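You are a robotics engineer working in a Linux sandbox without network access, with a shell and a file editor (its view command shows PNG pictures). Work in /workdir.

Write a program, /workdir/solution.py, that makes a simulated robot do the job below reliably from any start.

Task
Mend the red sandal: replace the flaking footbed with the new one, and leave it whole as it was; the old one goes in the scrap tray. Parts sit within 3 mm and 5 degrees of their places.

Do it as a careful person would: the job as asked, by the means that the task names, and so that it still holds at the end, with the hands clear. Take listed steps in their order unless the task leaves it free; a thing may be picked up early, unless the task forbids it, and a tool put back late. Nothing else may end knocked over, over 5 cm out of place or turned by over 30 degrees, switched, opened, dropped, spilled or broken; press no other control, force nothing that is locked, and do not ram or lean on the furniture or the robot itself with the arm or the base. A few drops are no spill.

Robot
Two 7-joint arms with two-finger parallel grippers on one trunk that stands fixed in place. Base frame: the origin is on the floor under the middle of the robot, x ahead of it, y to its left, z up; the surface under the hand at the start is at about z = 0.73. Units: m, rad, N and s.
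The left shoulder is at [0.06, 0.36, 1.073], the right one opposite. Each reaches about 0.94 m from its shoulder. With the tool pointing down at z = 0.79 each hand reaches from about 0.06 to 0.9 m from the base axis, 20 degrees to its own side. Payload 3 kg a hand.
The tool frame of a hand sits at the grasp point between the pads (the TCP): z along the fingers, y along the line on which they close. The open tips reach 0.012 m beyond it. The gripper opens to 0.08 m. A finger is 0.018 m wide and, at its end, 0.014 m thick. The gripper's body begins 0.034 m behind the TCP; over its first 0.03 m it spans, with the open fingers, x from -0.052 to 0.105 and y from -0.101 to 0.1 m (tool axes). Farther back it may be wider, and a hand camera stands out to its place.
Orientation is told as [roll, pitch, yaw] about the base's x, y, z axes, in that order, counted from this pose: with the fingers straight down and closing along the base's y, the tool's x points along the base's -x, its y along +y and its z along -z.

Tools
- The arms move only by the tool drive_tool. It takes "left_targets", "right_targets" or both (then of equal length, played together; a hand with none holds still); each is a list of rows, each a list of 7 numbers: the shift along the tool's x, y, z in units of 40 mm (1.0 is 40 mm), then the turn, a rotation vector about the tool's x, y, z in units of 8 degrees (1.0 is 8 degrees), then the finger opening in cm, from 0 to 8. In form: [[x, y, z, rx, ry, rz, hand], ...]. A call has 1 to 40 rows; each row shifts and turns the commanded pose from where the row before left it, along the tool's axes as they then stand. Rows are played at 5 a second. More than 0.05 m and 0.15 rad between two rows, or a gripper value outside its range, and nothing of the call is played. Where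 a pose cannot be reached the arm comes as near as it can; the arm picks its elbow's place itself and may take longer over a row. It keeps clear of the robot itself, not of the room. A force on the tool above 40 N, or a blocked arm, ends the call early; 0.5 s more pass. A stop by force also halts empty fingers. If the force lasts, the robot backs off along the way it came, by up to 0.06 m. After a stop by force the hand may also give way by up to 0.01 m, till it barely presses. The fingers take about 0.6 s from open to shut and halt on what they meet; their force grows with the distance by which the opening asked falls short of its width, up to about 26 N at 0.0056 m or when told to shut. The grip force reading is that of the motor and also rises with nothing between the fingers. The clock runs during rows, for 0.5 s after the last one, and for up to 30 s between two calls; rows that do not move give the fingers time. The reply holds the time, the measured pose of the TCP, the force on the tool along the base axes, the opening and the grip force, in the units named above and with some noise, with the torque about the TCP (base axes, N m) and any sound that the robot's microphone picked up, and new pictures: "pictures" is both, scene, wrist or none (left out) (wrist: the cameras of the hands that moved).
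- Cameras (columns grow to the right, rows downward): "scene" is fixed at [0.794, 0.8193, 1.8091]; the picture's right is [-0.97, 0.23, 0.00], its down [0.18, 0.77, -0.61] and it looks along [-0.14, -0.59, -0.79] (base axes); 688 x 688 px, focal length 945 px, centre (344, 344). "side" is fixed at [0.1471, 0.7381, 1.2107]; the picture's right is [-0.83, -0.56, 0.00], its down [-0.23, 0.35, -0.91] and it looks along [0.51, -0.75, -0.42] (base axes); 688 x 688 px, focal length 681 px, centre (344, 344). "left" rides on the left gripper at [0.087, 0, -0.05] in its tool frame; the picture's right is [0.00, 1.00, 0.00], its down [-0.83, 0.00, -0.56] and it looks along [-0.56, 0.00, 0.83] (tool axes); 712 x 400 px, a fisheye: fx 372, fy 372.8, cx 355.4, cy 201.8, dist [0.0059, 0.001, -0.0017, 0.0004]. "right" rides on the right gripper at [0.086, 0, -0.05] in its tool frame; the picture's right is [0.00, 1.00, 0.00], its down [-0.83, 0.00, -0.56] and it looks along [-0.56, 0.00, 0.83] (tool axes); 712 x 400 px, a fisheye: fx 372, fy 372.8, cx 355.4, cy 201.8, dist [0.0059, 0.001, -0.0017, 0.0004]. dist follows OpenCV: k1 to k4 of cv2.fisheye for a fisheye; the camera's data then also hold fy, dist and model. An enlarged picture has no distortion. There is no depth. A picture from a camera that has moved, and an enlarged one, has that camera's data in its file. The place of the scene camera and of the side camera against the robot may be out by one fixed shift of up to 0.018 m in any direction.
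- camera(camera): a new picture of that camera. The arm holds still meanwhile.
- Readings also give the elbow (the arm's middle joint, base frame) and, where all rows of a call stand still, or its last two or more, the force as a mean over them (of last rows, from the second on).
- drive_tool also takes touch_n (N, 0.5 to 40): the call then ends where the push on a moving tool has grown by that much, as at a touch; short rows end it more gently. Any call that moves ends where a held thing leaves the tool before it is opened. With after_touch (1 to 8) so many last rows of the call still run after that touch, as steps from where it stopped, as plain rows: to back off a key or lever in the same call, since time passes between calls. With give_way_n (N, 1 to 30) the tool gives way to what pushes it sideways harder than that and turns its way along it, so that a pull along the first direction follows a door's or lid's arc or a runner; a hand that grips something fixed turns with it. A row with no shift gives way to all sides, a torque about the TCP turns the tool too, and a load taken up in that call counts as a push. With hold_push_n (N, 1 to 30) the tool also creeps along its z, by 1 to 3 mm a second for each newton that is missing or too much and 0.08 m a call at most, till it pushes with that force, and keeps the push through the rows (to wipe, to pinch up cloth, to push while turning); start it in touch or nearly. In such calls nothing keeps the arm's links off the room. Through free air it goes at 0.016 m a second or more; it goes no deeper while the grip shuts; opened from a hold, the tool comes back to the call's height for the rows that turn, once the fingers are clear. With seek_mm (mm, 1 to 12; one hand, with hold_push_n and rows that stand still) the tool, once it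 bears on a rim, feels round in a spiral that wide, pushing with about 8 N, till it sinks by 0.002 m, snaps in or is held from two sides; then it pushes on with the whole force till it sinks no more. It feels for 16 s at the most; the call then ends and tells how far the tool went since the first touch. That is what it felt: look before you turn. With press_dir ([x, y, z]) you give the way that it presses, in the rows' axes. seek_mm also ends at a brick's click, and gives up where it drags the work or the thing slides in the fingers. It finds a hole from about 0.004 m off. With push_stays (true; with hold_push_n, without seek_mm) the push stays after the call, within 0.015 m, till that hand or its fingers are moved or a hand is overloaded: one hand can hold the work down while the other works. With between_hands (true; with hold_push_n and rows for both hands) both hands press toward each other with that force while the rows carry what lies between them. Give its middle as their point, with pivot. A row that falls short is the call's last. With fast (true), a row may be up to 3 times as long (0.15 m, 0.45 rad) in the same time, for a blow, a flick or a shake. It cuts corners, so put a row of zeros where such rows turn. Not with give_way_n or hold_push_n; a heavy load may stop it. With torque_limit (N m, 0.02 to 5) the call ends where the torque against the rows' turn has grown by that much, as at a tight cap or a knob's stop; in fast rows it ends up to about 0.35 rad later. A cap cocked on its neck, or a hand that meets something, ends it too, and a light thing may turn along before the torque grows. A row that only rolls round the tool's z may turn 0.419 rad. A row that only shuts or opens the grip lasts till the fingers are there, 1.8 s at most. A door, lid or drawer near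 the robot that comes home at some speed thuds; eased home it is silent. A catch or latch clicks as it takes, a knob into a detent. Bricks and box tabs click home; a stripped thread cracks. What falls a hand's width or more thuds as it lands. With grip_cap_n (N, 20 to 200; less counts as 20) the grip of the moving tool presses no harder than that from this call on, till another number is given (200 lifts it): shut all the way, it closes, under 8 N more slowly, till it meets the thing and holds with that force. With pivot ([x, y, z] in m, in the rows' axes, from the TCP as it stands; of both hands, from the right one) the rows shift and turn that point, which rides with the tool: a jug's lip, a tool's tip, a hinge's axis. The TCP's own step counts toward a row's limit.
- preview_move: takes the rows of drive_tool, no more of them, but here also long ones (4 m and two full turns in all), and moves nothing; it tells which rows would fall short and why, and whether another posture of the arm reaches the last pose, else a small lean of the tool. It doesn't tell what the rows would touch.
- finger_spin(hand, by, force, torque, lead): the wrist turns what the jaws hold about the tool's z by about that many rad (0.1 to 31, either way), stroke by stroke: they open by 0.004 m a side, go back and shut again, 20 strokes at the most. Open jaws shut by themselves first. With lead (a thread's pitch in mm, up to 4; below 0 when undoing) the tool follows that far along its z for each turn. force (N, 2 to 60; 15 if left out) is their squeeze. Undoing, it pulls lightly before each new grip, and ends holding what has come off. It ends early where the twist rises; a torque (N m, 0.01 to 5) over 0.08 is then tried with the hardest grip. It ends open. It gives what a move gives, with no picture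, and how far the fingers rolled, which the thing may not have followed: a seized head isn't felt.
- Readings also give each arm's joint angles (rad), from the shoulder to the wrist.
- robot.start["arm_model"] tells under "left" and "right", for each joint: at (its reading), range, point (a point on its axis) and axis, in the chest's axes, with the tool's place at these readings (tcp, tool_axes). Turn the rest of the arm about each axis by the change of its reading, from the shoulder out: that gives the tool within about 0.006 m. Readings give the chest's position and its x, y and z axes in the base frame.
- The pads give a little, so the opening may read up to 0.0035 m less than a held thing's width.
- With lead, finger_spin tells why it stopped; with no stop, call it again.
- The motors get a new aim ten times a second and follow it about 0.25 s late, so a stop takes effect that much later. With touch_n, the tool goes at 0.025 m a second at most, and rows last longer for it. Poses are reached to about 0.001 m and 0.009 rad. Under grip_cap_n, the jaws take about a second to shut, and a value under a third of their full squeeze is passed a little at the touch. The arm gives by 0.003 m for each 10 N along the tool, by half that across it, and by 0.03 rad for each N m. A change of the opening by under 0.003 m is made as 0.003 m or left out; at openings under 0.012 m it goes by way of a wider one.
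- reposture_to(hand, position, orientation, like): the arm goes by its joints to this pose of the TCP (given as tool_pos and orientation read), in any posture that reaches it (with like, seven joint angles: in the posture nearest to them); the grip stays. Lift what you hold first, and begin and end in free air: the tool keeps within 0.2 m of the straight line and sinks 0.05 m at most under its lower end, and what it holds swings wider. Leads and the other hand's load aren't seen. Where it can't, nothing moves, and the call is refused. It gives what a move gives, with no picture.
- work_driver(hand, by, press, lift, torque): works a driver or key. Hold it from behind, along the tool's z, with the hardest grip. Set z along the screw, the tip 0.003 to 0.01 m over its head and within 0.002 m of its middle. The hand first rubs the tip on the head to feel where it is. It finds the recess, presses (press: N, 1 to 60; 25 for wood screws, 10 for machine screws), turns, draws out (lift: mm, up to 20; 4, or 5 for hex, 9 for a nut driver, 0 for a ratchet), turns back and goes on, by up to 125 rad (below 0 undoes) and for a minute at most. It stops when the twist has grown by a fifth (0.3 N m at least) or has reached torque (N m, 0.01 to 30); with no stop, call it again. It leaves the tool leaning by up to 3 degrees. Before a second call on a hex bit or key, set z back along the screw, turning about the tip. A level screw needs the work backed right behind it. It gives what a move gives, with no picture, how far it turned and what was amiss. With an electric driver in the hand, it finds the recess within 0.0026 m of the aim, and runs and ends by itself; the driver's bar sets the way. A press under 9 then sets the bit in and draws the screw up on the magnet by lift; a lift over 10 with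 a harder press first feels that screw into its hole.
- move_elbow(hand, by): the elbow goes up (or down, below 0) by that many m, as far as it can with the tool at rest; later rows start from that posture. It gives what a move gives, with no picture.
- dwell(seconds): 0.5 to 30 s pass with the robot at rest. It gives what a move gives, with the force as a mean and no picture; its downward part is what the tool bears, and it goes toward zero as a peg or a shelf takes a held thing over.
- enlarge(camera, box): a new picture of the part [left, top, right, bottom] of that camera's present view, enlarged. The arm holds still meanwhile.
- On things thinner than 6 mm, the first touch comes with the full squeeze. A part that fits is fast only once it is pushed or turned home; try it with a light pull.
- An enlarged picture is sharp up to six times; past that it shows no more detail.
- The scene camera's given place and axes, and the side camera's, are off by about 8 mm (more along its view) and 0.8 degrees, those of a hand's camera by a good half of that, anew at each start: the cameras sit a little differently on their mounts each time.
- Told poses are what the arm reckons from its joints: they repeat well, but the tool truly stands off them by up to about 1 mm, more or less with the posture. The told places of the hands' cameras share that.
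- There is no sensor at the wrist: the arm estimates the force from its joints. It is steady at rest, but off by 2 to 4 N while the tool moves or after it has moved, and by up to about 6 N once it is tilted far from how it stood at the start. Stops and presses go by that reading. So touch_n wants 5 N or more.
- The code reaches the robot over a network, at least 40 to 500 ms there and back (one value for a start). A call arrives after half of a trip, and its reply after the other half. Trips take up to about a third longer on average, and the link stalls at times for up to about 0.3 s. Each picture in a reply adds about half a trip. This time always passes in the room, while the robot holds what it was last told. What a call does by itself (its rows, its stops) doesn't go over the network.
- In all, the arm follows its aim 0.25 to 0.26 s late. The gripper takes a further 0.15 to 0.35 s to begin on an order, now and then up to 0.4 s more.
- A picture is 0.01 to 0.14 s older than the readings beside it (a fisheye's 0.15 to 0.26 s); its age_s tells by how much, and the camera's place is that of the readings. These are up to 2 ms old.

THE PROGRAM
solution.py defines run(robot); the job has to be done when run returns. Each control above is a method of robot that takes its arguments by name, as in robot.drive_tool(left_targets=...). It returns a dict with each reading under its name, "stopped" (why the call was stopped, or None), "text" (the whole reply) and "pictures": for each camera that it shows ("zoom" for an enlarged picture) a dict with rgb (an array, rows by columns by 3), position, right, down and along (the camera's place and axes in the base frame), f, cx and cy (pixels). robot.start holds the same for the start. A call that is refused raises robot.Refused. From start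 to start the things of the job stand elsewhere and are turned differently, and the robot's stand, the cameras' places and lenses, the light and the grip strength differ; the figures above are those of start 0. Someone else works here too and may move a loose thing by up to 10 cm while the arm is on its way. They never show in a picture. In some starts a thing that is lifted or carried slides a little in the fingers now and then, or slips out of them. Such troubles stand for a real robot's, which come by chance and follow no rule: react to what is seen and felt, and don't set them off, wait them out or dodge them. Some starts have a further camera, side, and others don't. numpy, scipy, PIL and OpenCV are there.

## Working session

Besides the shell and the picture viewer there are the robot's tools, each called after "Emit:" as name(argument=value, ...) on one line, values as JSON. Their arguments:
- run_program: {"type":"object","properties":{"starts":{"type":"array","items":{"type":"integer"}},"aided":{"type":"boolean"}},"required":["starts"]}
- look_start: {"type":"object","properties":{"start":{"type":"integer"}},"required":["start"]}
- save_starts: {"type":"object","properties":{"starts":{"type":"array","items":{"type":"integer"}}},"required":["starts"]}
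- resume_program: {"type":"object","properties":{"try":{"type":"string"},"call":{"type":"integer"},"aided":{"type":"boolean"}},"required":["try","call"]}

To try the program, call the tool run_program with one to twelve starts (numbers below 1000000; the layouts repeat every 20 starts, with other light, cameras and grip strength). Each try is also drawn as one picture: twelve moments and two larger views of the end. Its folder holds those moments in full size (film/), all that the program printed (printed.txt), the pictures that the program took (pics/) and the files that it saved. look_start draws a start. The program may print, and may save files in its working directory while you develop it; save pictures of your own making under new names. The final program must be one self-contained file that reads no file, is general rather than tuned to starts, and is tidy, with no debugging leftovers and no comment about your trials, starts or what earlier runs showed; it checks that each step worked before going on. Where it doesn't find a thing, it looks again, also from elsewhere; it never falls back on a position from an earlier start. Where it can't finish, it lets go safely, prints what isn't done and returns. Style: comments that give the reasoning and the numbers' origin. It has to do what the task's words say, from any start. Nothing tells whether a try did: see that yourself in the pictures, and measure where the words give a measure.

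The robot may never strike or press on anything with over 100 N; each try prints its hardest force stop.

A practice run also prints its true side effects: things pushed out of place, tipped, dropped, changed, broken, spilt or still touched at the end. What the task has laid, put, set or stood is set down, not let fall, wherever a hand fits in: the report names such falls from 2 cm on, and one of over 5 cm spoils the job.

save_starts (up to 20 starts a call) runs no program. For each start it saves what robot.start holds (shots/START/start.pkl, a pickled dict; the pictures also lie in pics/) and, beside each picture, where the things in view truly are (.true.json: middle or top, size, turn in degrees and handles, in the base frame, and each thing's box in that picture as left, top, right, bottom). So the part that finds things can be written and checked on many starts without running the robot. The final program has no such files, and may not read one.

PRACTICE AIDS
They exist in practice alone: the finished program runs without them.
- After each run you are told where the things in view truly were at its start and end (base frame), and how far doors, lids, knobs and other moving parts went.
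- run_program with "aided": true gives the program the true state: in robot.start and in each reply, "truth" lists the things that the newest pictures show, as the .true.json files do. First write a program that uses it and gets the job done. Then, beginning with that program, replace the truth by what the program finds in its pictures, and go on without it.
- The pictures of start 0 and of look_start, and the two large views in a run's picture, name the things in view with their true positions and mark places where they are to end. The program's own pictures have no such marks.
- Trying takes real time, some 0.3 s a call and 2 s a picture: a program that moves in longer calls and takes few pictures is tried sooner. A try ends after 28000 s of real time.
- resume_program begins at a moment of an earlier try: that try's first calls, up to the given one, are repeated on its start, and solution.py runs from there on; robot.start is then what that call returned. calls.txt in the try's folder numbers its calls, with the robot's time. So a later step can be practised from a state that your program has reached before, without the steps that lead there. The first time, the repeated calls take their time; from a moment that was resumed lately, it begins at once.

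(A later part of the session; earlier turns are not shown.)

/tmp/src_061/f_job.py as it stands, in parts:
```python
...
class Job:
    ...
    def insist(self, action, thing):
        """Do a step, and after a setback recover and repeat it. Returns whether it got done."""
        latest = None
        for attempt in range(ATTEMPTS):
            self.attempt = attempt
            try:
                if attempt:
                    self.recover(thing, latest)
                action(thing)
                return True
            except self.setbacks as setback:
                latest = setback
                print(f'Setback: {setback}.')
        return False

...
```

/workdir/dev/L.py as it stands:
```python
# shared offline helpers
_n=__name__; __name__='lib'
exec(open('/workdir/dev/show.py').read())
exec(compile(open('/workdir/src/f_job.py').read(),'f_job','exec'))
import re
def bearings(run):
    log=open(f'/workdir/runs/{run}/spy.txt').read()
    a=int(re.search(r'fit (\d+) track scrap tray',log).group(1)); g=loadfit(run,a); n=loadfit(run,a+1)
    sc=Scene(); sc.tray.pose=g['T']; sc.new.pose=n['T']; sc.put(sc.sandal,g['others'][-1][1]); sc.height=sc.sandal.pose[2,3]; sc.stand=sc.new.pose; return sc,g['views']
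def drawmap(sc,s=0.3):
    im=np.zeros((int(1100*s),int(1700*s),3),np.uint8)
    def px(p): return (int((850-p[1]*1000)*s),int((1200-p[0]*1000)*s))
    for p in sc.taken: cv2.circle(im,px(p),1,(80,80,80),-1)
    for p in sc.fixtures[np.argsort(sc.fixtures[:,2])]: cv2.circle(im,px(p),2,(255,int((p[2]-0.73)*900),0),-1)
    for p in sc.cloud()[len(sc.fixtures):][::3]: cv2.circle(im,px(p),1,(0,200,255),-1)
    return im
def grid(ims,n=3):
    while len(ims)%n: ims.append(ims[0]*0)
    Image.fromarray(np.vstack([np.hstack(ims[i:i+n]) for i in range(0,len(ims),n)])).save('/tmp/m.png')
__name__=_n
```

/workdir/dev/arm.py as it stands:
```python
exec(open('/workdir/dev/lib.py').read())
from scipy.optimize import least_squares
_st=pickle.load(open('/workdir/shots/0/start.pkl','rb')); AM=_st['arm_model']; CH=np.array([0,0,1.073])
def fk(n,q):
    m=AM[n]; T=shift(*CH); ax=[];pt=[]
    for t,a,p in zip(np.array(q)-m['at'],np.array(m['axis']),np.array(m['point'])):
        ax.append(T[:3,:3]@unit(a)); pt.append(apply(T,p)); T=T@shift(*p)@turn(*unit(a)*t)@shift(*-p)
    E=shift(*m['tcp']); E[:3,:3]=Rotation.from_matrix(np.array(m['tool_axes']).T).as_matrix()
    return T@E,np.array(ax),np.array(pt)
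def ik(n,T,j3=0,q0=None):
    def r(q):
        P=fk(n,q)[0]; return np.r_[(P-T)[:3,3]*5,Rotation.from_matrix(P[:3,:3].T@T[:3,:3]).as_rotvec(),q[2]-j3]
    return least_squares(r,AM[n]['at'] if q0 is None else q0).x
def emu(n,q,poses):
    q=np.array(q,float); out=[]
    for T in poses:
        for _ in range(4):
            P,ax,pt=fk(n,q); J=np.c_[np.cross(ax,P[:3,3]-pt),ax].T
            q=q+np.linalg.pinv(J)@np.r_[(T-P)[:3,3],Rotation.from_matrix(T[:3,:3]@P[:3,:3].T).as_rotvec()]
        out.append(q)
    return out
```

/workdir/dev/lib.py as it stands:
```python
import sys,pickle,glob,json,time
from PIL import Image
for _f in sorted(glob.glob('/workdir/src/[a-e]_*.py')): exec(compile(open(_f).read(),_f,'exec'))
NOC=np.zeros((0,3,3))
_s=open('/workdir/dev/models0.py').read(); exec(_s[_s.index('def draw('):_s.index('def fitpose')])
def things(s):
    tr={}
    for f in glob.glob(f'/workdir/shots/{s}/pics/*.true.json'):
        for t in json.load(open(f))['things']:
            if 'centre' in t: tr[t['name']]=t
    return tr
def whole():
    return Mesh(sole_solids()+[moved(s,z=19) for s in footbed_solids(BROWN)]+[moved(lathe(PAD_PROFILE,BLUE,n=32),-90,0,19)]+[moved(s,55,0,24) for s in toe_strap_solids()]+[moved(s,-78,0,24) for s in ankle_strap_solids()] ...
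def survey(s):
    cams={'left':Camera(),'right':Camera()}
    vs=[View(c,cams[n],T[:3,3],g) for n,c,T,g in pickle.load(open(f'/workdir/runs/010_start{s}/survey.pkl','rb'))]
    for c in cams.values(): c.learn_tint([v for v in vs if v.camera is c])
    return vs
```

View /tmp/m.png

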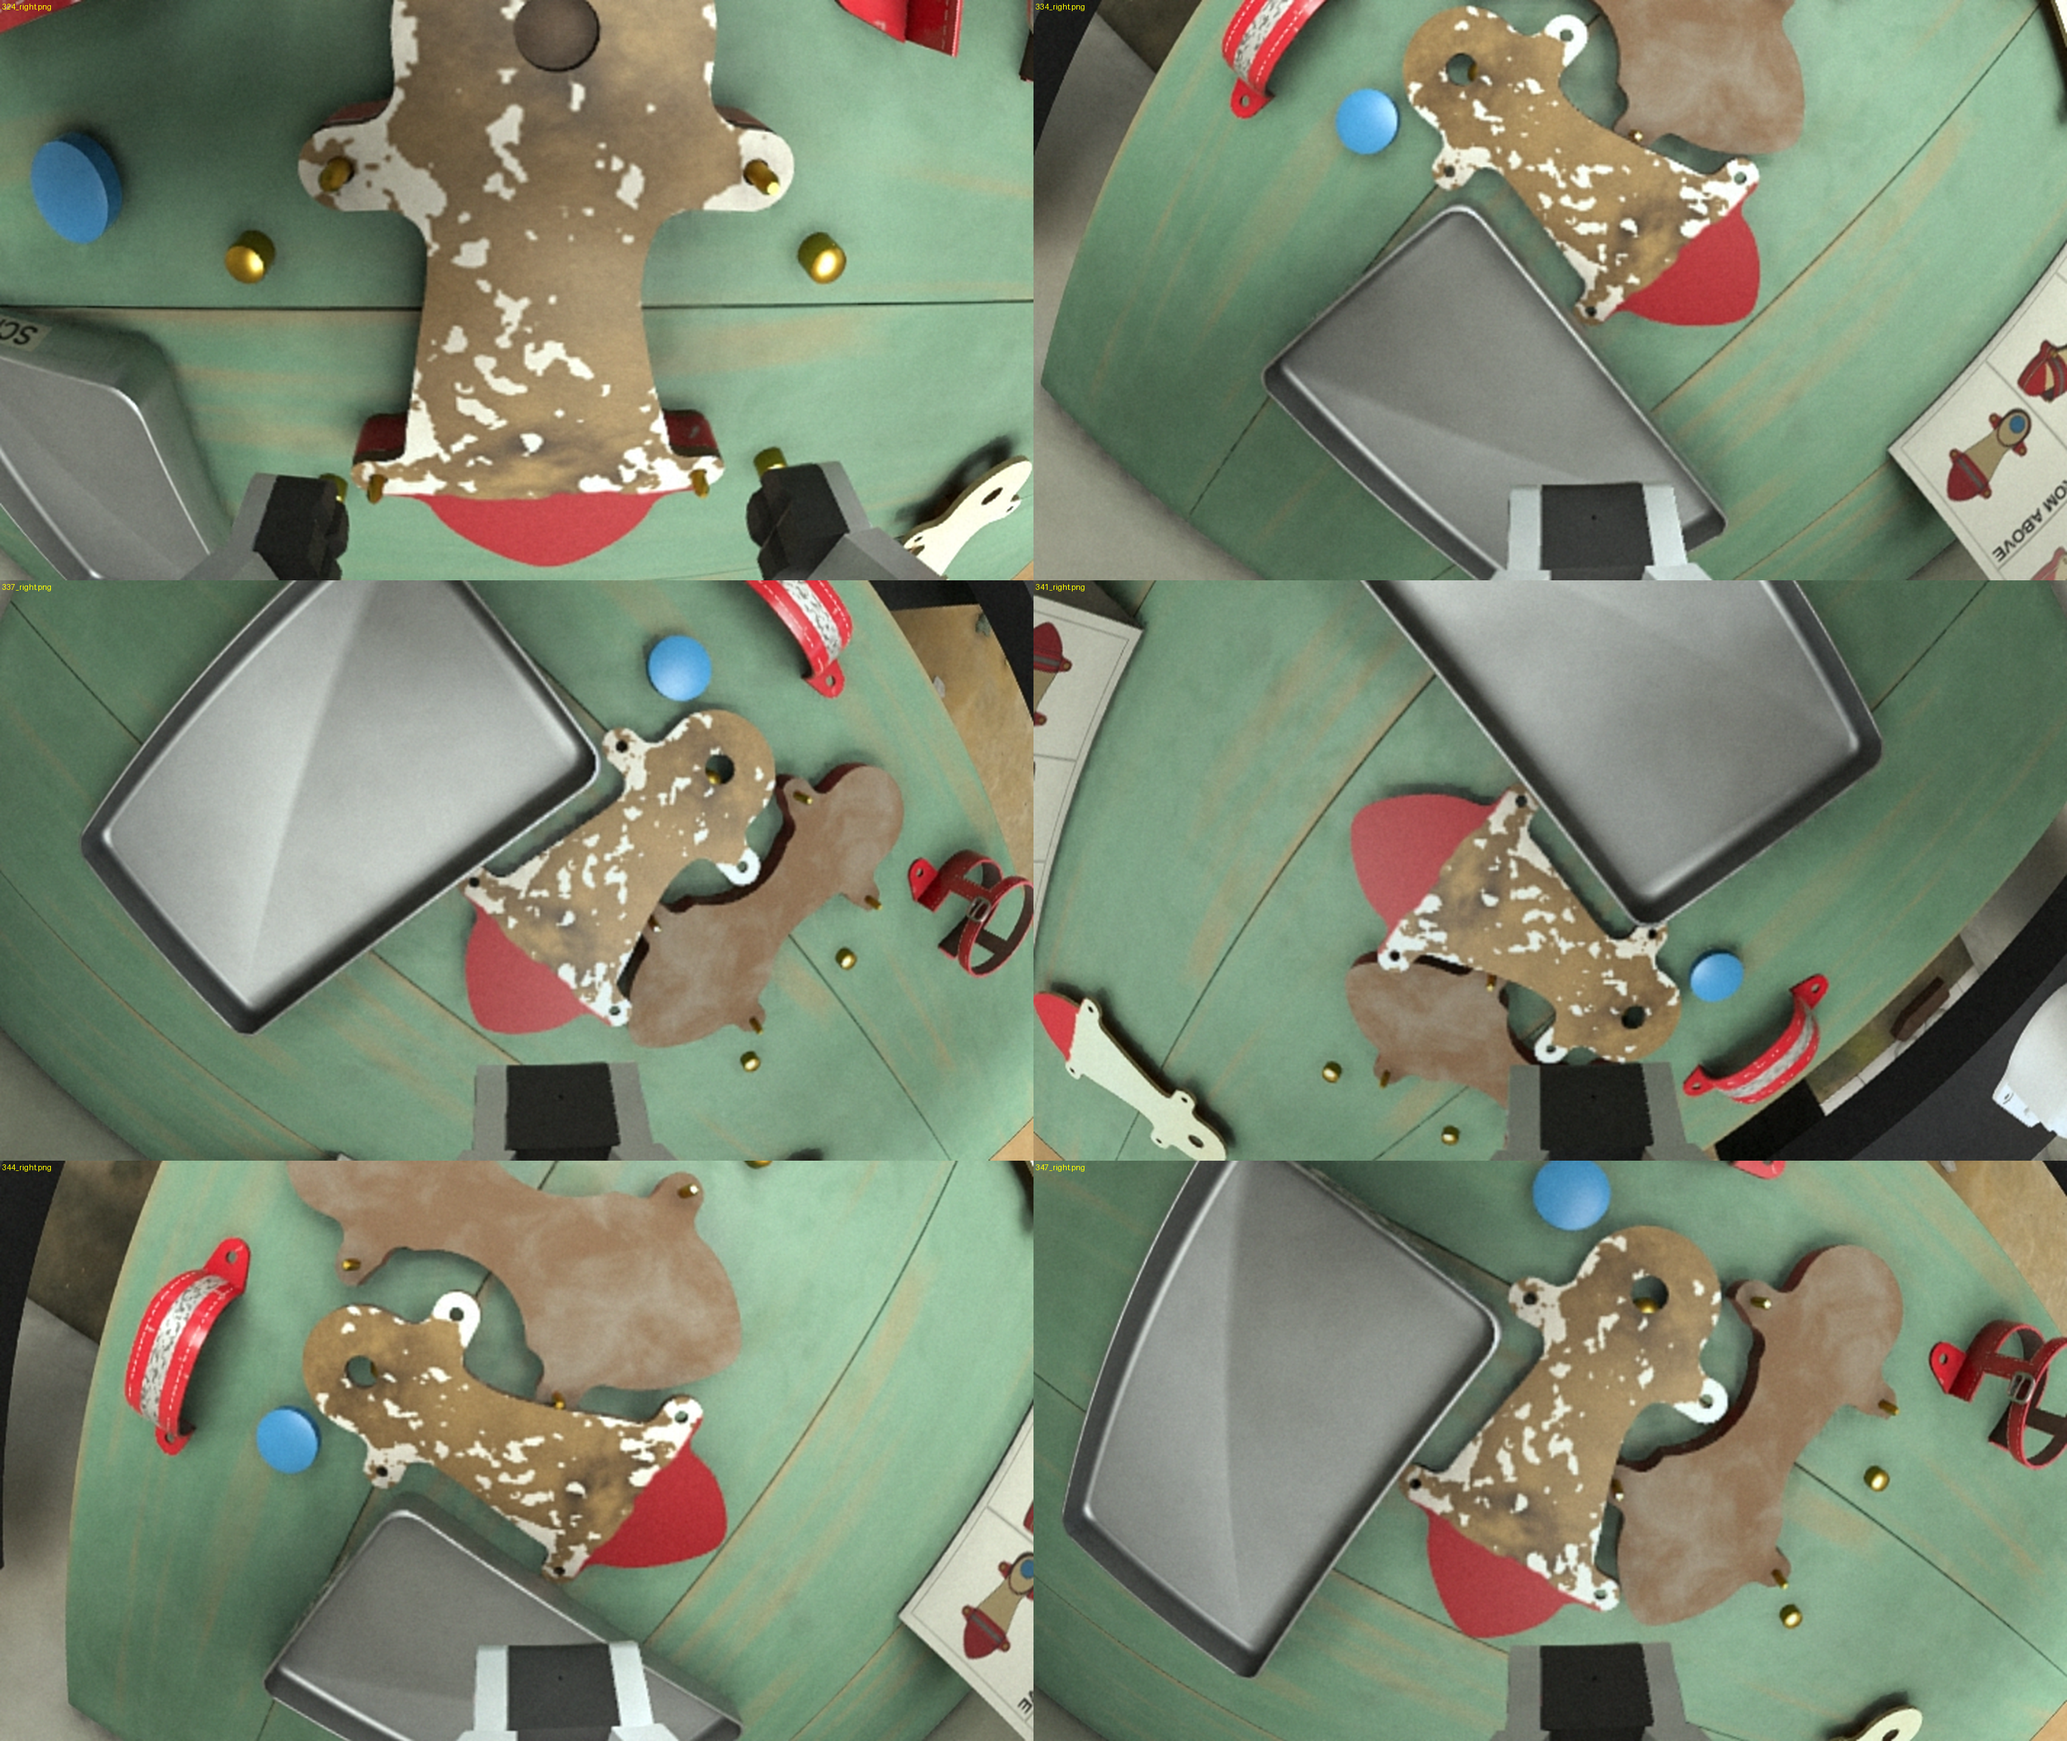

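```bash
cd /workdir && cat dev/build.sh; cat dev/mkfault.py; cat dev/fault.py; cat /tmp/plan4; ls dev; cat dev/spy.py
```

```text
#!/bin/bash
cd /workdir
python3 - "$@" <<'P'
import glob,sys
s='\n\n'.join(open(f).read().rstrip('\n')+'\n' for f in sorted(glob.glob('src/[a-z]_*.py')))
for f in sys.argv[1:]: s+=open('dev/'+f+'.py').read()
open('solution.py','w').write(s); compile(s,'solution.py','exec')
P
import pickle,sys
# plan: {start: [(verb, part, kind, arg, nth)]}
plan=eval(open(sys.argv[1]).read()); out={}
for s,fs in plan.items():
    st=pickle.load(open(f'/workdir/shots/{s}/start.pkl','rb')); out[tuple(round(v,3) for v in list(st['left_tool_pos'])+list(st['right_tool_pos']))]=fs
open('/workdir/dev/fault.py','w').write('\n_PLAN = %r\n'%out+'''
_ins = Job.insist
def _in(self, action, thing):
    if 'plan' not in _S:
        st = self.left.robot.start; k = np.r_[st['left_tool_pos'], st['right_tool_pos']]
        _S['plan'] = list(_PLAN[min(_PLAN, key=lambda q: abs(k - q).max())]); _log('PLAN', _S['plan'])
    _S['step'] = (action.__name__, thing.name); _S['trav'] = 0
    for f in list(_S['plan']):
        if f[0] == action.__name__ and f[1] in thing.name and f[2] == 'move':
            sc = self.scene; t = [t for t in sc.parts + [sc.sandal, sc.tray] if f[3] in t.name][0]; dx, dy, a = f[4]
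            sc.put(t, shift(dx, dy) @ t.pose @ turn(z=a * DEG)); _S['plan'].remove(f); _log('FAULT', f)
    return _ins(self, action, thing)
Job.insist = _in
_fol = Hand.follow
def _f(self, poses):
    if self.load and _sys._getframe(2).f_code.co_name == 'travel':
        _S['trav'] += 1
        for f in _S['plan']:
            if f[0] == _S['step'][0] and f[1] in _S['step'][1] and f[2] == 'drop' and _S['trav'] >= f[4]:
                _S['plan'].remove(f); goal = self.pose[:2, 3] + f[3] * (poses[-1] - self.pose)[:2, 3]
                k = int(np.argmin([np.linalg.norm(T[:2, 3] - goal) - 0.1 * T[2, 3] for T in poses]))
                T = poses[k].copy(); T[:2, 3] = goal
                _fol(self, poses[:k] + self.path(poses[k - 1] if k else self.pose, T)); _log('FAULT', f, np.round((self.pose @ self.hold)[:3, 3], 3))
                self.set_fingers(self.load.opening); self.set_fingers(0); self.look()
                _log('   now', [(t['centre'], t['yaw'], t['tilt']) for t in _S['truth'] if t['name'] == _name(self.load.mesh)])
                raise Setback('induced slip')
    _fol(self, poses)
Hand.follow = _f
''')

_PLAN = {(0.629, 0.109, 1.026, 0.48, -0.29, 1.009): [('put_on', 'new', 'drop', 0.6, 1)], (0.558, 0.19, 1.067, 0.535, -0.265, 1.061): [('put_on', 'new', 'drop', 0.3, 1)], (0.462, 0.273, 0.999, 0.408, -0.042, 1.078): [('scrap', 'old', 'drop', 0.3, 1), ('put_on', 'new', 'drop', 0.9, 1)]}

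_ins = Job.insist
def _in(self, action, thing):
    if 'plan' not in _S:
        st = self.left.robot.start; k = np.r_[st['left_tool_pos'], st['right_tool_pos']]
        _S['plan'] = list(_PLAN[min(_PLAN, key=lambda q: abs(k - q).max())]); _log('PLAN', _S['plan'])
    _S['step'] = (action.__name__, thing.name); _S['trav'] = 0
    for f in list(_S['plan']):
        if f[0] == action.__name__ and f[1] in thing.name and f[2] == 'move':
            sc = self.scene; t = [t for t in sc.parts + [sc.sandal, sc.tray] if f[3] in t.name][0]; dx, dy, a = f[4]
            sc.put(t, shift(dx, dy) @ t.pose @ turn(z=a * DEG)); _S['plan'].remove(f); _log('FAULT', f)
    return _ins(self, action, thing)
Job.insist = _in
_fol = Hand.follow
def _f(self, poses):
    if self.load and _sys._getframe(2).f_code.co_name == 'travel':
        _S['trav'] += 1
        for f in _S['plan']:
            if f[0] == _S['step'][0] and f[1] in _S['step'][1] and f[2] == 'drop' and _S['trav'] >= f[4]:
                _S['plan'].remove(f); goal = self.pose[:2, 3] + f[3] * (poses[-1] - self.pose)[:2, 3]
                k = int(np.argmin([np.linalg.norm(T[:2, 3] - goal) - 0.1 * T[2, 3] for T in poses]))
                T = poses[k].copy(); T[:2, 3] = goal
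                _fol(self, poses[:k] + self.path(poses[k - 1] if k else self.pose, T)); _log('FAULT', f, np.round((self.pose @ self.hold)[:3, 3], 3))
                self.set_fingers(self.load.opening); self.set_fingers(0); self.look()
                _log('   now', [(t['centre'], t['yaw'], t['tilt']) for t in _S['truth'] if t['name'] == _name(self.load.mesh)])
                raise Setback('induced slip')
    _fol(self, poses)
Hand.follow = _f
{4:[('put_on','new','drop',0.6,1)],
5:[('put_on','new','drop',0.3,1)],
8:[('scrap','old','drop',0.3,1),('put_on','new','drop',0.9,1)],
}
L.py
T.py
arm.py
base.py
build.sh
cal0.py
cal0L.npy
cases.py
cr.py
e1.py
e2.py
e3.py
e4.py
e5.py
e6.py
e7.py
e8.py
ed.py
fault.py
fb_outline.npy
geo.py
lg.sh
lib.py
maps.py
meas1.py
mkfault.py
mock.py
mock2.py
mock3.py
models0.py
mont.py
nfpose.npy
pops.py
pops2.py
pp.py
probe2.py
probe_pop.py
probe_unwind.py
sf.py
show.py
spy.py
stat0.py
stat1.py
stuck.py
t_find.py
tprobe.py
vm.py
x1.py
x2.py

# ======== development only ========
import pickle, os, time as _time, sys as _sys
_S = dict(n=0, truth=[], log=open('spy.txt', 'w'), job=None, calls=0, t0=_time.time(), last={})
def _log(*a):
    print('[%d %.0fs]' % (_S['calls'], _S['job'].left.readings['clock'] if _S['job'] else 0), *a, file=_S['log'], flush=True)
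class _Robot:
    def __init__(s, r): s.r = r; s.start = r.start; s.Refused = r.Refused; s.note(r.start)
    def note(s, rep):
        tr = [t for t in rep.get('truth') or [] if 'centre' in t]
        if tr: _S['truth'] = tr
        if 'right_elbow' in rep: _S['elb'] = [min(_S.get('elb', [0, 0])[0], rep['right_elbow'][1]), max(_S.get('elb', [0, 0])[1], rep['left_elbow'][1])]
        for t in tr:
            if t['name'] in ('scrap tray', 'leaflet', 'red sandal sole'):
                o = _S['last'].get(t['name']); _S['last'][t['name']] = t['centre']
                if o and np.linalg.norm(np.subtract(o, t['centre'])) > (0.0015 if t['name'] != 'red sandal sole' else 0.006): _log('   ## moved', t['name'], o, t['centre'])
    def __getattr__(s, k):
        def f(**kw):
            t = _time.time(); rep = getattr(s.r, k)(**kw); q = _S.setdefault('T', {}).setdefault(k, [0, 0]); q[0] += 1; q[1] += _time.time() - t; _S['calls'] += 1; s.note(rep)
            if k == 'drive_tool':
                ex = [l[:260] for l in rep['text'].split('\n') if not l.startswith(('left_', 'right_', 'chest', 'clock', 'stops so', 'left joints', 'right joints'))]
                if ex: _log('   ', ex)
            if k == 'reposture_to': _log('    reposture', kw['hand'], rep[kw['hand'] + '_joint angles'][2], rep[kw['hand'] + '_elbow'], rep['stopped'] or '')
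            if rep.get('right_elbow', [0, 0])[1] < -0.385 and k == 'drive_tool': _log('    ELBOW', rep['right_elbow'], rep['right_tool_pos'], rep['right_joint angles'][2])
            if k == 'preview_move' and 'every row' not in rep['text']: _log('    preview:', rep['text'][:150].replace('\n', ' '))
            return rep
        return f
_NAMES = {'the sandal': 'red sandal sole', 'the scrap tray': 'scrap tray', 'the old footbed': 'flaking footbed', 'the new footbed': 'new footbed', 'the heel pad': 'heel pad', 'the toe strap': 'toe strap', 'the ankle strap': 'ankle strap'}
def _name(mesh):
    sc = _S['job'].scene
    for t in sc.parts + [sc.tray]:
        if t.mesh is mesh: return _NAMES.get(t.name, 'brass cap')
    return 'red sandal sole'
_CEN = {'red sandal sole': 17, 'scrap tray': 15, 'flaking footbed': 2.5, 'new footbed': 2.5, 'heel pad': 7.5, 'toe strap': 20.5, 'ankle strap': 32, 'brass cap': 6}
def _err(name, T):
    c = apply(T, [0, 0, _CEN[name] * MM]); ts = [t for t in _S['truth'] if t['name'] == name]
    if not ts: return 'no truth'
    t = min(ts, key=lambda t: np.linalg.norm(c - t['centre']))
    return 'err %s yaw %.0f/%.0f tilt %.0f/%.0f' % (np.round((c - t['centre']) * 1000, 1), heading(T) / DEG, t['yaw'], lean(T) / DEG, t['tilt'])
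_fit = fit
def fit(mesh, pose, views, spread, frame=None, others=(), **kw):
    T, sup = _fit(mesh, pose, views, spread, frame, others, **kw); name = _name(mesh); _S['n'] += 1
    d = inv(frame if frame is not None else shift(*pose[:3, 3]))
    rv = Rotation.from_matrix((d @ T @ inv(pose) @ inv(d))[:3, :3]).as_rotvec() / DEG
    by = _sys._getframe(1); by = by.f_back if by.f_code.co_name == 'fit_tightest' else by; by = by.f_back if by.f_code.co_name.startswith('<') else by; by = by.f_code.co_name
    _log('  fit %d %s %s sup %.2f moved %s %s %s' % (_S['n'], by, name, sup, np.round(((d @ T)[:3, 3] - (d @ pose)[:3, 3]) * 1000, 1), np.round(rv, 1), _err(name, T)))
    ids = []
    for v in views:
        if not hasattr(v, 'id'):
            v.id = _S['v'] = _S.get('v', 0) + 1
            pickle.dump(dict(lens=v.lens, place=v.tool[:3, 3], gap=v.gap, truth=_S['truth']), open('view%d.pkl' % v.id, 'wb'))
        ids.append((v.id, v.camera.mount, v.camera.tint))
    sc = _S['job'].scene
    def key(m):
        for i, t in enumerate(sc.parts + [sc.tray]):
            if t.mesh is m: return i
        for parts, a in sc._assemblies.items():
            if a is m: return tuple(sc.parts.index(p) for p in parts)
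    pickle.dump(dict(mesh=key(mesh), pose=pose, views=ids, spread=spread, frame=frame, others=[(key(m), P) for m, P in others], T=T, sup=sup, name=name, by=by), open('fit%d.pkl' % _S['n'], 'wb'))
    return T, sup
_cal = calibrate
def calibrate(views, mesh=None, pose=None):
    r = _cal(views, mesh, pose)
    _log('  calibrate %d views' % len(views), _err('red sandal sole', r) if mesh else '', [np.round((c.mount - MOUNT)[:3, 3] * 1000, 1) for c in {v.camera for v in views}])
    return r
def _wrap(cls, k, post=None):
    f = getattr(cls, k)
    def g(self, *a, **kw):
        d = [getattr(x, 'name', None) for x in a]
        if cls is Job: _log(k, [x for x in d if x], 'real %.0f' % (_time.time() - _S['t0']))
        try: r = f(self, *a, **kw)
        except Setback as e:
            _log('  !!', k, e); _log('     gaps', [round(h.gap * 1000, 1) for h in _S['job'].hands], [np.round(h.pose[:3, 3], 3) for h in _S['job'].hands]); raise
        if post: post(self, a, r)
        return r
    g.__name__ = k; setattr(cls, k, g)
for _k in ('get_bearings', 'set_aside', 'scrap', 'put_on', 'slide', 'recover', 'unload', 'regrip', 'make_way'):
    if hasattr(Job, _k): _wrap(Job, _k)
_wrap(Hand, 'press', lambda h, a, r: _log('  press', h.name, 'F %.1f' % r, np.round(h.pose[:3, 3], 4)))
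_wrap(Hand, 'creep', lambda h, a, r: _log('  creep', h.name, 'stopped' if r else '', 'at', np.round(h.pose[:3, 3], 3), np.round(h.angles(h.pose) / DEG), 'off', np.round((h.pose - a[0])[:3, 3] * 1000, 1), 'F %.1f' % h.bearing))
_wrap(Hand, 'set_fingers', lambda h, a, r: a[0] or _log('  shut', h.name, 'gap %.1f' % (h.gap * 1000), 'gf', h.readings[h.name + '_gripper_force']))
_wrap(Hand, 'settle', lambda h, a, r: a[1] < 0.0005 and _log('  settle off', np.round((h.pose - a[0])[:3, 3] * 1000, 1), '%.2f deg' % (angle(h.pose, a[0]) / DEG)))
_det = Job.detect
def _d(self, thing, *a, **kw):
    T, sup = _det(self, thing, *a, **kw); _log('  DETECT', thing.name, 'sup %.2f' % sup, np.round(T[:3, 3], 3), _err(_name(thing.mesh), T)); return T, sup
Job.detect = _d
_isc = Job.is_clear
def _c(self, pose, cloud, opening, margin=1.5 * MM):
    if margin == 0: _log('  clearance %.1f' % (1000 * clearance(hand_boxes(opening), pose, cloud)))
    return _isc(self, pose, cloud, opening, margin)
Job.is_clear = _c
_init = Job.__init__
def _i(self, robot): _init(self, robot); _S['job'] = self
Job.__init__ = _i
_run = run
def run(robot):
    r = _Robot(robot); _run(r)
    for c in ('scene', 'left', 'right'): r.camera(camera=c)
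    _log('end real %.0f cpu %.0f' % (_time.time() - _S['t0'], _time.process_time()), {k: (v[0], round(v[1])) for k, v in _S['T'].items()}, 'elbows', _S['elb'])
_cho = Job.choose
def _ch(self, part, *a, **kw):
    try: r = _cho(self, part, *a, **kw)
    except Cramped:
        sc = self.scene; _S['cr'] = _S.get('cr', 0) + 1
        if _S['cr'] < 60: pickle.dump(dict(poses=[t.pose for t in sc.parts + [sc.tray, sc.sandal]], seated=[sc.parts.index(p) for p in sc.seated], part=part.name, height=sc.height), open('cramped%d.pkl' % _S['cr'], 'wb'))
        raise
    if _sys._getframe(2).f_code.co_name == 'regrip': _log('  regrip by', r[0].name, np.round(r[0].angles(part.pose @ r[1]) / DEG), '->', np.round(r[0].angles(r[2] @ r[1]) / DEG), np.round(r[2][:3, 3], 3))
    return r
Job.choose = _ch
_wrap(Job, 'find', lambda j, a, r: _log('  FOUND', a[0].name, np.round(a[0].pose[:3, 3], 3), _err(_name(a[0].mesh), a[0].pose)))
_pop = Job.pop_off
def _p(self, hand):
    _log('pop_off [', hand.name); low, idle, h0, tr = hand.pose, hand.bearing, self.other(hand).bearing, []; dr = hand.drive
    def d(*a, **kw):
        r = dr(*a, **kw); tr.append('%.1f:%.0f/%.0f%s' % ((hand.pose - low)[2, 3] * 1e3, idle - hand.bearing, self.other(hand).bearing, 'S' * r)); return r
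    hand.drive = d
    try: _pop(self, hand)
    finally: del hand.drive; _log('  pop_off', hand.load.name[4:-4], hand.sounds, 'h0 %.0f' % h0, *tr)
Job.pop_off = _p
_wrap(Job, 'pry')
```

```bash
cd /workdir && for f in runs/*/printed.txt; do if grep -q -i "left the tool\|slipped\|not to be seen in the f\|did not come up\|slid too far" $f; then echo "$f: $(grep -i "left the tool\|slipped\|not to be seen in the f\|did not come up\|slid too far" $f | sed 's/; the commanded.*//; s/Setback: //' | cut -c1-90 | tr '\n' '|')"; fi; done | cut -c1-260; ls runs | wc -l; cat dev/cr.py | head -40; sed -n 1,60p dev/mock.py
```

```text
runs/011_start0/printed.txt: Not done: the right rear cap is not to be seen in the fingers|
runs/014_start25/printed.txt: Not done: the new footbed is not to be seen in the fingers|
runs/018_start34/printed.txt: the heel pad has slid too far in the fingers.|
runs/018_start38/printed.txt: the heel pad has slid too far in the fingers.|
runs/018_start46/printed.txt: the right rear cap did not come up.|
runs/025_start9/printed.txt: the right hand was stopped (stopped in row 5 (right hand): the held thing left the tool|the right hand was stopped (stopped in row 8 (right hand): the held thing left the tool|
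runs/027_start113/printed.txt: the left hand was stopped (stopped in row 6 (left hand): the held thing left the tool|the old footbed did not come up.|
runs/027_start118/printed.txt: the right hand was stopped (stopped in row 4 (right hand): the held thing left the tool|
runs/028_start2/printed.txt: the right hand was stopped (stopped in row 15 (right hand): the held thing left the tool|the left hand was stopped (stopped in row 8 (left hand): the held thing left the tool|
runs/028_start3/printed.txt: the right front cap did not come up.|
runs/031_start3/printed.txt: the right hand was stopped (stopped in row 7 (right hand): the held thing left the tool|
runs/033_start201/printed.txt: the left front cap did not come up.|
runs/058_start317/printed.txt: the left front cap did not come up.|
runs/061_start333/printed.txt: the right hand was stopped (stopped in row 9 (right hand): the held thing left the tool|the right hand was stopped (stopped in row 7 (right hand): the held thing left the tool|
207
exec(open('/workdir/dev/T.py').read())
def cramped(run,n):
    sc,views=bearings(run); sc.map_table(views)
    c=pickle.load(open(f'/workdir/runs/{run}/cramped{n}.pkl','rb')); job=Job(R); job.scene=sc; job.home=sc.sandal.pose
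    sc.seated=[sc.parts[i] for i in c['seated']]; sc.update_sandal(); sc.height=c['height']
    for t,T in zip(sc.parts+[sc.tray,sc.sandal],c['poses']): t.pose=T
    return job,[p for p in sc.parts+[sc.sandal] if p.name==c['part']][0]
# control-flow test with a perfect robot and no real pictures after the survey
exec(open('/workdir/dev/arm.py').read())
exec(compile(open('/workdir/src/f_job.py').read(),'f_job','exec'))
class Mock:
    class Refused(Exception): pass
    def __init__(s,k):
        s.start=pickle.load(open(f'/workdir/shots/{k}/start.pkl','rb')); s.rd=dict(s.start); s.n=0; s.elb=[]; s.dev=[]
        s.q={n:np.array(s.rd[n+'_joint angles']) for n in ('left','right')}; s.T={n:Hand(s,s.rd,n).pose for n in s.q}
        s.pic=pickle.load(open(f'/workdir/runs/010_start{k}/survey.pkl','rb'))[0][1]; s.faults=[]
    def upd(s,n):
        T=s.T[n]; s.rd[n+'_tool_pos']=T[:3,3].tolist(); s.rd[n+'_orientation']=Rotation.from_matrix((T@DOWN)[:3,:3]).as_euler('xyz').tolist(); s.rd[n+'_joint angles']=s.q[n].tolist()
    def drive_tool(s,**kw):
        s.n+=1; n='left' if 'left_targets' in kw else 'right'; rows=kw[n+'_targets']; assert len(rows)<=40; s.rd['stopped']=None; s.rd['text']=''
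        h=getattr(job,n); ps=[]
        for r in rows:
            assert np.linalg.norm(r[:3])*.04<=.05 and np.linalg.norm(r[3:6])*8*DEG<=.15 and 0<=r[6]<=8,r
            s.T[n]=s.T[n]@step(np.r_[np.array(r[:3])*.04,np.array(r[3:6])*8*DEG]); ps.append(s.T[n])
        qs=emu(n,s.q[n],ps[::-2][::-1]); s.q[n]=qs[-1]
        if n=='right': s.elb.append((min(fk(n,q)[2][3][1] for q in qs),np.round(s.T[n][:3,3],2).tolist()))
        if rows[-1][6]>0: s.rd[n+'_finger_gap']=rows[-1][6]/100
        elif s.rd[n+'_finger_gap']>0 and not h.load:
            fr=sys._getframe(2); s.rd[n+'_finger_gap']=fr.f_locals['part'].width if fr.f_code.co_name=='take_hold' else 0
        s.rd['text']='heard: pop snap'; s.rd[n+'_ft_force']=[0,0,s.rd[n+'_ft_force'][2]+4]
        if s.n in s.faults: s.rd['stopped']='fault'; print('   fault at',s.n,sys._getframe(3).f_code.co_name,sys._getframe(4).f_code.co_name); s.rd[n+'_finger_gap']*=s.n%2
        s.upd(n); return dict(s.rd)
    def preview_move(s,**kw): return dict(text='every row is in reach')
    def reposture_to(s,hand,position,orientation,like):
        q0=s.q[hand]; s.q[hand]=q=ik(hand,s.T[hand],like[2],like); s.upd(hand); P,_,pt=fk(hand,(q+q0)/2)
        s.dev.append((round(distance(P,s.T[hand])*1000,1),round(abs(q-q0).max(),2),round(abs(q-like).max(),2),sys._getframe(2).f_code.co_name,sys._getframe(4).f_code.co_name))
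        if hand=='right': s.elb.append((min(pt[3][1],fk(hand,q)[2][3][1]),'repost'))
        return dict(s.rd)
    def camera(s,camera):
        R=(s.T[camera]@MOUNT)[:3,:3]; return dict(pictures={camera:dict(s.pic,right=R[:,0],down=R[:,1],along=R[:,2])})
    def enlarge(s,camera,box): return dict(pictures=dict(zoom=s.camera(camera)['pictures'][camera]))
_fit,_cal,_det,_sv=fit,calibrate,Job.detect,Job.survey
def fit(mesh,pose,views,*a,**k): return _fit(mesh,pose,views,*a,**k) if getattr(views[0],'real',0) else (pose,0.6)
def calibrate(views,mesh=None,pose=None): return _cal(views) if mesh is None else pose
def _d(self,thing,views,rests,heights,reach=np.inf):
    loose=self.home is not None and thing in self.scene.parts
    if getattr(views[0],'real',0): return _det(self,thing,views,rests,heights,reach)
    if loose and not self.scene.sits_right(thing) and thing.pose[2,3]>0.76:
        return shift(thing.pose[0,3]+0.02,0.16,self.scene.height)@thing.rests[int(thing in self.scene.caps)],0.6
    return thing.pose,0.6
Job.detect=_d
VERB=len(sys.argv)>2
def explained(*a): return 0
_pd=Job.put_down
def _p(self,hand,target):
    VERB and print('     put',hand.name,hand.load.name,np.round(target[:3,3],3),round(heading(target)/DEG),round(lean(target)/DEG)); return _pd(self,hand,target)
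Job.put_down=_p
def _s(self):
    _sv(self); vs=[View(c,getattr(self,n).camera,T[:3,3],g) for n,c,T,g in pickle.load(open(f'/workdir/runs/010_start{K}/survey.pkl','rb'))]
    for v in vs: v.real=1
    return vs
Job.survey=_s
if __name__=='__main__':
    for K in map(int,sys.argv[1].split(',')):
        t=time.time(); r=Mock(K); r.faults=list(map(int,sys.argv[2].split(','))) if sys.argv[2:] else []; job=Job(r); job.mend()
        print(K,r.n,'drives %.0fs'%(time.time()-t),'tray y %.2f'%job.scene.tray.pose[1,3],[(round(e,3),p) for e,p in sorted(r.elb,key=lambda e:e[0])[:3]],len(r.dev),'reposts',sum(d[3]=='follow' for d in r.dev),sorted(r.dev)[-3:])
```

```bash
cd /workdir && for r in 025_start9 027_start113 027_start118 028_start2 031_start3; do echo "== $r: $(tail -1 runs/$r/printed.txt | cut -c1-80)"; grep -c FAULT runs/$r/spy.txt 2>/dev/null; grep -B6 -A12 "!!.*held thing left" runs/$r/spy.txt 2>/dev/null | grep -E "FAULT|!!|gaps|FOUND|set_aside|put_on|scrap|slide" | cut -c1-170; done; cat dev/T.py | head -30; cat dev/arm.py | head -12
```

```text
== 025_start9: Not done: put on the right rear cap, put on the left front cap, put on the left 
1
[216 384s] scrap ['the old footbed'] real 526
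[224 400s]   !! scrap the right hand was stopped (stopped in row 5 (right hand): the held thing left the tool; the commanded pose is now the measured one)
[224 400s]      gaps [79.9, 7.8] [array([0.569, 0.341, 1.011]), array([ 0.497, -0.058,  0.782])]
[249 443s] scrap ['the old footbed'] real 594
[260 473s]   !! scrap the right hand was stopped (stopped in row 8 (right hand): the held thing left the tool; the commanded pose is now the measured one)
[260 473s]      gaps [79.9, 0.0] [array([0.571, 0.339, 1.01 ]), array([ 0.546, -0.203,  0.782])]
== 027_start113: Done.
== 027_start118: Done.
== 028_start2: Done.
3
[230 430s]   !! set_aside the right hand was stopped (stopped in row 15 (right hand): the held thing left the tool; the commanded pose is now the measured one)
[230 430s]      gaps [0.0, 0.0] [array([0.569, 0.341, 1.009]), array([ 0.479, -0.09 ,  0.785])]
[415 773s] put_on ['the new footbed'] real 1166
[426 796s]   !! put_on the left hand was stopped (stopped in row 8 (left hand): the held thing left the tool; the commanded pose is now the measured one)
[426 796s]      gaps [10.8, 77.0] [array([0.537, 0.188, 0.786]), array([ 0.568, -0.341,  1.009])]
== 031_start3: Done.
3
[688 1259s] put_on ['the right rear cap'] real 2209
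[698 1280s]   !! put_on the right hand was stopped (stopped in row 7 (right hand): the held thing left the tool; the commanded pose is now the measured one)
[698 1280s]      gaps [79.9, 0.0] [array([0.57 , 0.34 , 1.011]), array([ 0.373, -0.132,  0.842])]
exec(open('/workdir/dev/L.py').read())
class R:
    start=pickle.load(open('/workdir/shots/0/start.pkl','rb'))
    class Refused(Exception): pass
TN={'old': 'flaking footbed', 'new': 'new footbed', 'pad': 'heel pad', 'toe': 'toe strap', 'ankle': 'ankle strap','cap':'brass cap'}
CEN={'flaking footbed': 2.5, 'new footbed': 2.5, 'heel pad': 7.5, 'toe strap': 20.5, 'ankle strap': 32, 'brass cap': 6}
def setup(run,n,kind):
    """job whose scene is that of the recorded fit"""
    raw=pickle.load(open(f'/workdir/runs/{run}/fit{n}.pkl','rb')); f=loadfit(run,n); job=Job(R); sc=job.scene; al=sc.parts+[sc.tray]
    job.home=np.eye(4); sc.height=0.7307
    for k,T in raw['others']:
        if isinstance(k,tuple): sc.seated=[sc.parts[i] for i in k]; sc.sandal.mesh=sc.assembly(); sc.put(sc.sandal,T)
    free=[c for c in sc.caps if c not in sc.seated]
    for k,T in raw['others']:
        if not isinstance(k,tuple): (free.pop(0) if k==5 else al[k]).pose=T
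    thing=free[0] if kind=='cap' else getattr(sc,kind)
    ts=[t for v in f['views'] for t in v.truth if t['name']==TN[kind]]
    oc=[c.centre for c in sc.caps if c is not thing]
    t=max(ts,key=lambda t:np.linalg.norm(np.array(oc)-t['centre'],axis=1).min()) if kind=='cap' else ts[-1]
    return job,thing,f['views'],t
def err(T,t): return 'err %s yaw %.0f/%.0f tilt %.0f/%.0f'%(np.round((apply(T,[0,0,CEN[t['name']]*MM])-t['centre'])*1000,1),heading(T)/DEG,t['yaw'],lean(T)/DEG,t['tilt'])
exec(open('/workdir/dev/lib.py').read())
from scipy.optimize import least_squares
_st=pickle.load(open('/workdir/shots/0/start.pkl','rb')); AM=_st['arm_model']; CH=np.array([0,0,1.073])
def fk(n,q):
    m=AM[n]; T=shift(*CH); ax=[];pt=[]
    for t,a,p in zip(np.array(q)-m['at'],np.array(m['axis']),np.array(m['point'])):
        ax.append(T[:3,:3]@unit(a)); pt.append(apply(T,p)); T=T@shift(*p)@turn(*unit(a)*t)@shift(*-p)
    E=shift(*m['tcp']); E[:3,:3]=Rotation.from_matrix(np.array(m['tool_axes']).T).as_matrix()
    return T@E,np.array(ax),np.array(pt)
def ik(n,T,j3=0,q0=None):
    def r(q):
        P=fk(n,q)[0]; return np.r_[(P-T)[:3,3]*5,Rotation.from_matrix(P[:3,:3].T@T[:3,:3]).as_rotvec(),q[2]-j3]
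```

```bash
cd /workdir && grep -n "opening\|\.width\|grips\b\|grip\b" src/e_scene.py src/f_job.py | grep -v '"""\|#' | cut -c1-150; grep -n "\.width\|\.opening\|grips" dev/mock.py dev/spy.py dev/stuck.py dev/mkfault.py | cut -c1-160; sed -n '/^\[216 /,/^\[226 /p' runs/025_start9/spy.txt | cut -c1-150 | head -20; sed -n '/^\[415 /,/^\[427 /p' runs/028_start2/spy.txt | cut -c1-150 | head -14
```

```text
src/e_scene.py:5:def grips(contact, yaws, tilts, depths):
src/e_scene.py:16:    def __init__(self, name, mesh, symmetry=1, seat=None, grips=(), width=0, falls=()):
src/e_scene.py:18:        self.seat, self.grips, self.width = seat, grips, width * MM
src/e_scene.py:23:    def opening(self):
src/e_scene.py:25:        return min(self.width + 16 * MM, 80 * MM)
src/e_scene.py:46:        waist = grips((-22, -3.5, 2.5), (0, 180), (0,), (9, 4, 1.5, 0.5))
src/e_scene.py:50:                         seat(-90, 0, SOLE_TOP), grips((0, 0, 9), all_round, (0, 20), (2.5,)), 34, (90, 180))
src/e_scene.py:52:                         seat(55, 0, FOOTBED_TOP), grips((0, 0, 39), (90, -90), (0, 20, -20), (10,)), 36.5)
src/e_scene.py:54:                           seat(-78, 0, FOOTBED_TOP), grips((-4, 0, 58), (0, 180), (0, 20, -20), (6,)), 64.5, (80, -90))
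src/e_scene.py:58:                           seat(x, y, TAB_TOP, -90 * np.sign(y)), grips((0, 0, 6), all_round, (18, 0), (1.5,)),
src/e_scene.py:84:        sandal.mesh, sandal.grips = self.assembly(), []
src/e_scene.py:87:                sandal.grips, sandal.width = [handle.seat @ grip for grip in handle.grips[:2]], handle.width
src/f_job.py:38:    def is_clear(self, pose, cloud, opening, margin=1.5 * MM):
src/f_job.py:40:        boxes = hand_boxes(opening)
src/f_job.py:47:        boxes = hand_boxes(max(hand.opening, hand.gap))
src/f_job.py:97:            if self.is_clear(pose, self.scene.cloud(), hand.opening, 0.02) and self.can_work(hand, [pose]):
src/f_job.py:187:    def choose(self, part, targets, grips, hands=None, avoid=NOTHING):
src/f_job.py:189:        at both ends. At the target it also keeps off the points to avoid. Best is an early grip
src/f_job.py:193:        usable = [(0.1 * rank + (not self.is_clear(part.pose @ grip, cloud, part.opening, 5 * MM))
src/f_job.py:194:                   + (self.attempt > 1) * self.random.random(), grip)
src/f_job.py:195:                  for rank, grip in enumerate(grips) if self.is_clear(part.pose @ grip, cloud, part.opening)]
src/f_job.py:199:                hand, rank, grip = option
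src/f_job.py:201:                twist = max(abs(hand.angles(T @ grip)[2] - hand.easy_yaw) for T in (part.pose, target))
src/f_job.py:204:            fitting = [(rank, grip) for rank, grip in usable if self.is_clear(target @ grip, cloud, part.opening)]
src/f_job.py:206:            for hand, _, grip in sorted(options, key=cost):
src/f_job.py:207:                here, there = part.pose @ grip, target @ grip
src/f_job.py:209:                    return hand, grip, target
src/f_job.py:213:        raise Cramped(f'no grip on {part.name} serves')
src/f_job.py:215:    def take_hold(self, hand, part, grip):
src/f_job.py:218:        hand.opening = part.opening
src/f_job.py:219:        self.travel(hand, part.pose @ grip @ BACK)
src/f_job.py:222:        pose = part.pose @ grip
src/f_job.py:228:        if abs(hand.gap - part.width) > 4 * MM:
src/f_job.py:240:        holder.opening = 0
src/f_job.py:266:        leg = grips((0, 38 * side, 20), (-90 * side,), (25, 18), (9,))
src/f_job.py:267:        hand, grip, _ = self.choose(toe, [toe.pose], leg, [self.left if side > 0 else self.right])
src/f_job.py:268:        self.take_hold(hand, toe, grip)
src/f_job.py:274:    def pick(self, part, targets, grips=None, avoid=NOTHING):
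src/f_job.py:281:            grips, hands = part.grips[:1], [self.left if part.seat[1, 3] > 0 else self.right]
src/f_job.py:282:        hand, grip, target = self.choose(part, targets, grips or part.grips, hands, avoid)
src/f_job.py:283:        self.take_hold(hand, part, grip)
src/f_job.py:295:        if abs(hand.gap - part.width) > 5 * MM:
src/f_job.py:318:        hand.set_fingers(part.opening)
src/f_job.py:345:        if not self.is_clear(lowest, self.scene.cloud(part), part.opening, 0):
src/f_job.py:387:            lowest = apply(pose, corners(hand_boxes(part.opening)))[:, 2].min()
src/f_job.py:422:            if (hand.pose - goal)[2, 3] > 3 * MM and hand.gap > hand.load.width / 2:
src/f_job.py:487:        hand, grip, target = self.choose(sandal, targets, sandal.grips)
src/f_job.py:488:        self.take_hold(hand, sandal, grip)
src/f_job.py:531:        if hand.opening == 0 and hand.gap > 1.5 * MM:
src/f_job.py:546:            if self.is_clear(pose, cloud, part.opening) and self.can_work(hand, [pose]):
src/f_job.py:592:    def regrip(self, part):
src/f_job.py:602:            ways = [shift(*part.mesh.centre) @ turn(y=-fall) @ grip
src/f_job.py:603:                    for grip in grips((0, 0, 0), (0, 180), tilts, (0.5,))]
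src/f_job.py:620:        if part is not sandal and part not in self.scene.seated and not self.regrip(part):
src/f_job.py:622:            self.regrip(part)
dev/mock.py:22:            fr=sys._getframe(2); s.rd[n+'_finger_gap']=fr.f_locals['part'].width if fr.f_code.co_name=='take_hold' else 0
dev/mkfault.py:29:                self.set_fingers(self.load.opening); self.set_fingers(0); self.look()
[216 384s]   fit 47 track heel pad sup 0.55 moved [-0.   0.1  0. ] [ 0. -0. -0.] err [-0.   0.1  1.1] yaw -1/-5 tilt 0/0
[216 384s] scrap ['the old footbed'] real 526
[219 387s]   fit 48 track red sandal sole sup 0.58 moved [-0.   0.2  0.1] [0.1 0.  0.1] err [-0.  -0.1  0.5] yaw -1/-1 tilt 0/0
[221 394s]   creep right  at [ 0.478 -0.003  0.755] [-0.  0. -1.] off [ 0.2  0.2 -0.3] F 1.6
[222 395s]   shut right gap 60.7 gf 27.8
[224 398s]     ['stopped in row 5 (right hand): the held thing left the tool; the commanded pose is now the measured one']
[224 400s]   !! scrap the right hand was stopped (stopped in row 5 (right hand): the held thing left the tool; the commanded pose is now the measured 
[224 400s]      gaps [79.9, 7.8] [array([0.569, 0.341, 1.011]), array([ 0.497, -0.058,  0.782])]
[224 400s] recover ['the old footbed'] real 538
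[225 401s]   shut right gap 0.0 gf 21.8
[226 403s] find ['the old footbed'] real 539
[415 773s]   fit 476 track flaking footbed sup 0.53 moved [-0.5  1.2  0.3] [-0.   0.1 -0.1] err [ 0.3 -0.2  0.9] yaw 12/12 tilt 0/0
[415 773s]   fit 477 track scrap tray sup 0.53 moved [ 0.1 -0.6  0. ] [ 0.   0.  -0.8] err [-0.1 -0.   0.1] yaw 11/-78 tilt 0/0
[415 773s] put_on ['the new footbed'] real 1166
[419 779s]     reposture left -0.005 [0.2869, 0.3489, 1.308] 
[420 781s]   fit 478 track new footbed sup 0.76 moved [ 0.9  0.  -0.1] [0.2 0.  0.2] err [ 0.1 -1.9  0.9] yaw 0/0 tilt 0/0
[422 787s]   creep left  at [0.651 0.334 0.751] [-0.  0.  1.] off [ 1.  -0.1 -0.7] F 2.2
[424 790s]   shut left gap 60.7 gf 23.5
[426 793s]     ['stopped in row 8 (left hand): the held thing left the tool; the commanded pose is now the measured one']
[426 796s]   !! put_on the left hand was stopped (stopped in row 8 (left hand): the held thing left the tool; the commanded pose is now the measured o
[426 796s]      gaps [10.8, 77.0] [array([0.537, 0.188, 0.786]), array([ 0.568, -0.341,  1.009])]
[426 796s] recover ['the new footbed'] real 1184
[427 797s]   shut left gap 0.0 gf 18.2
```

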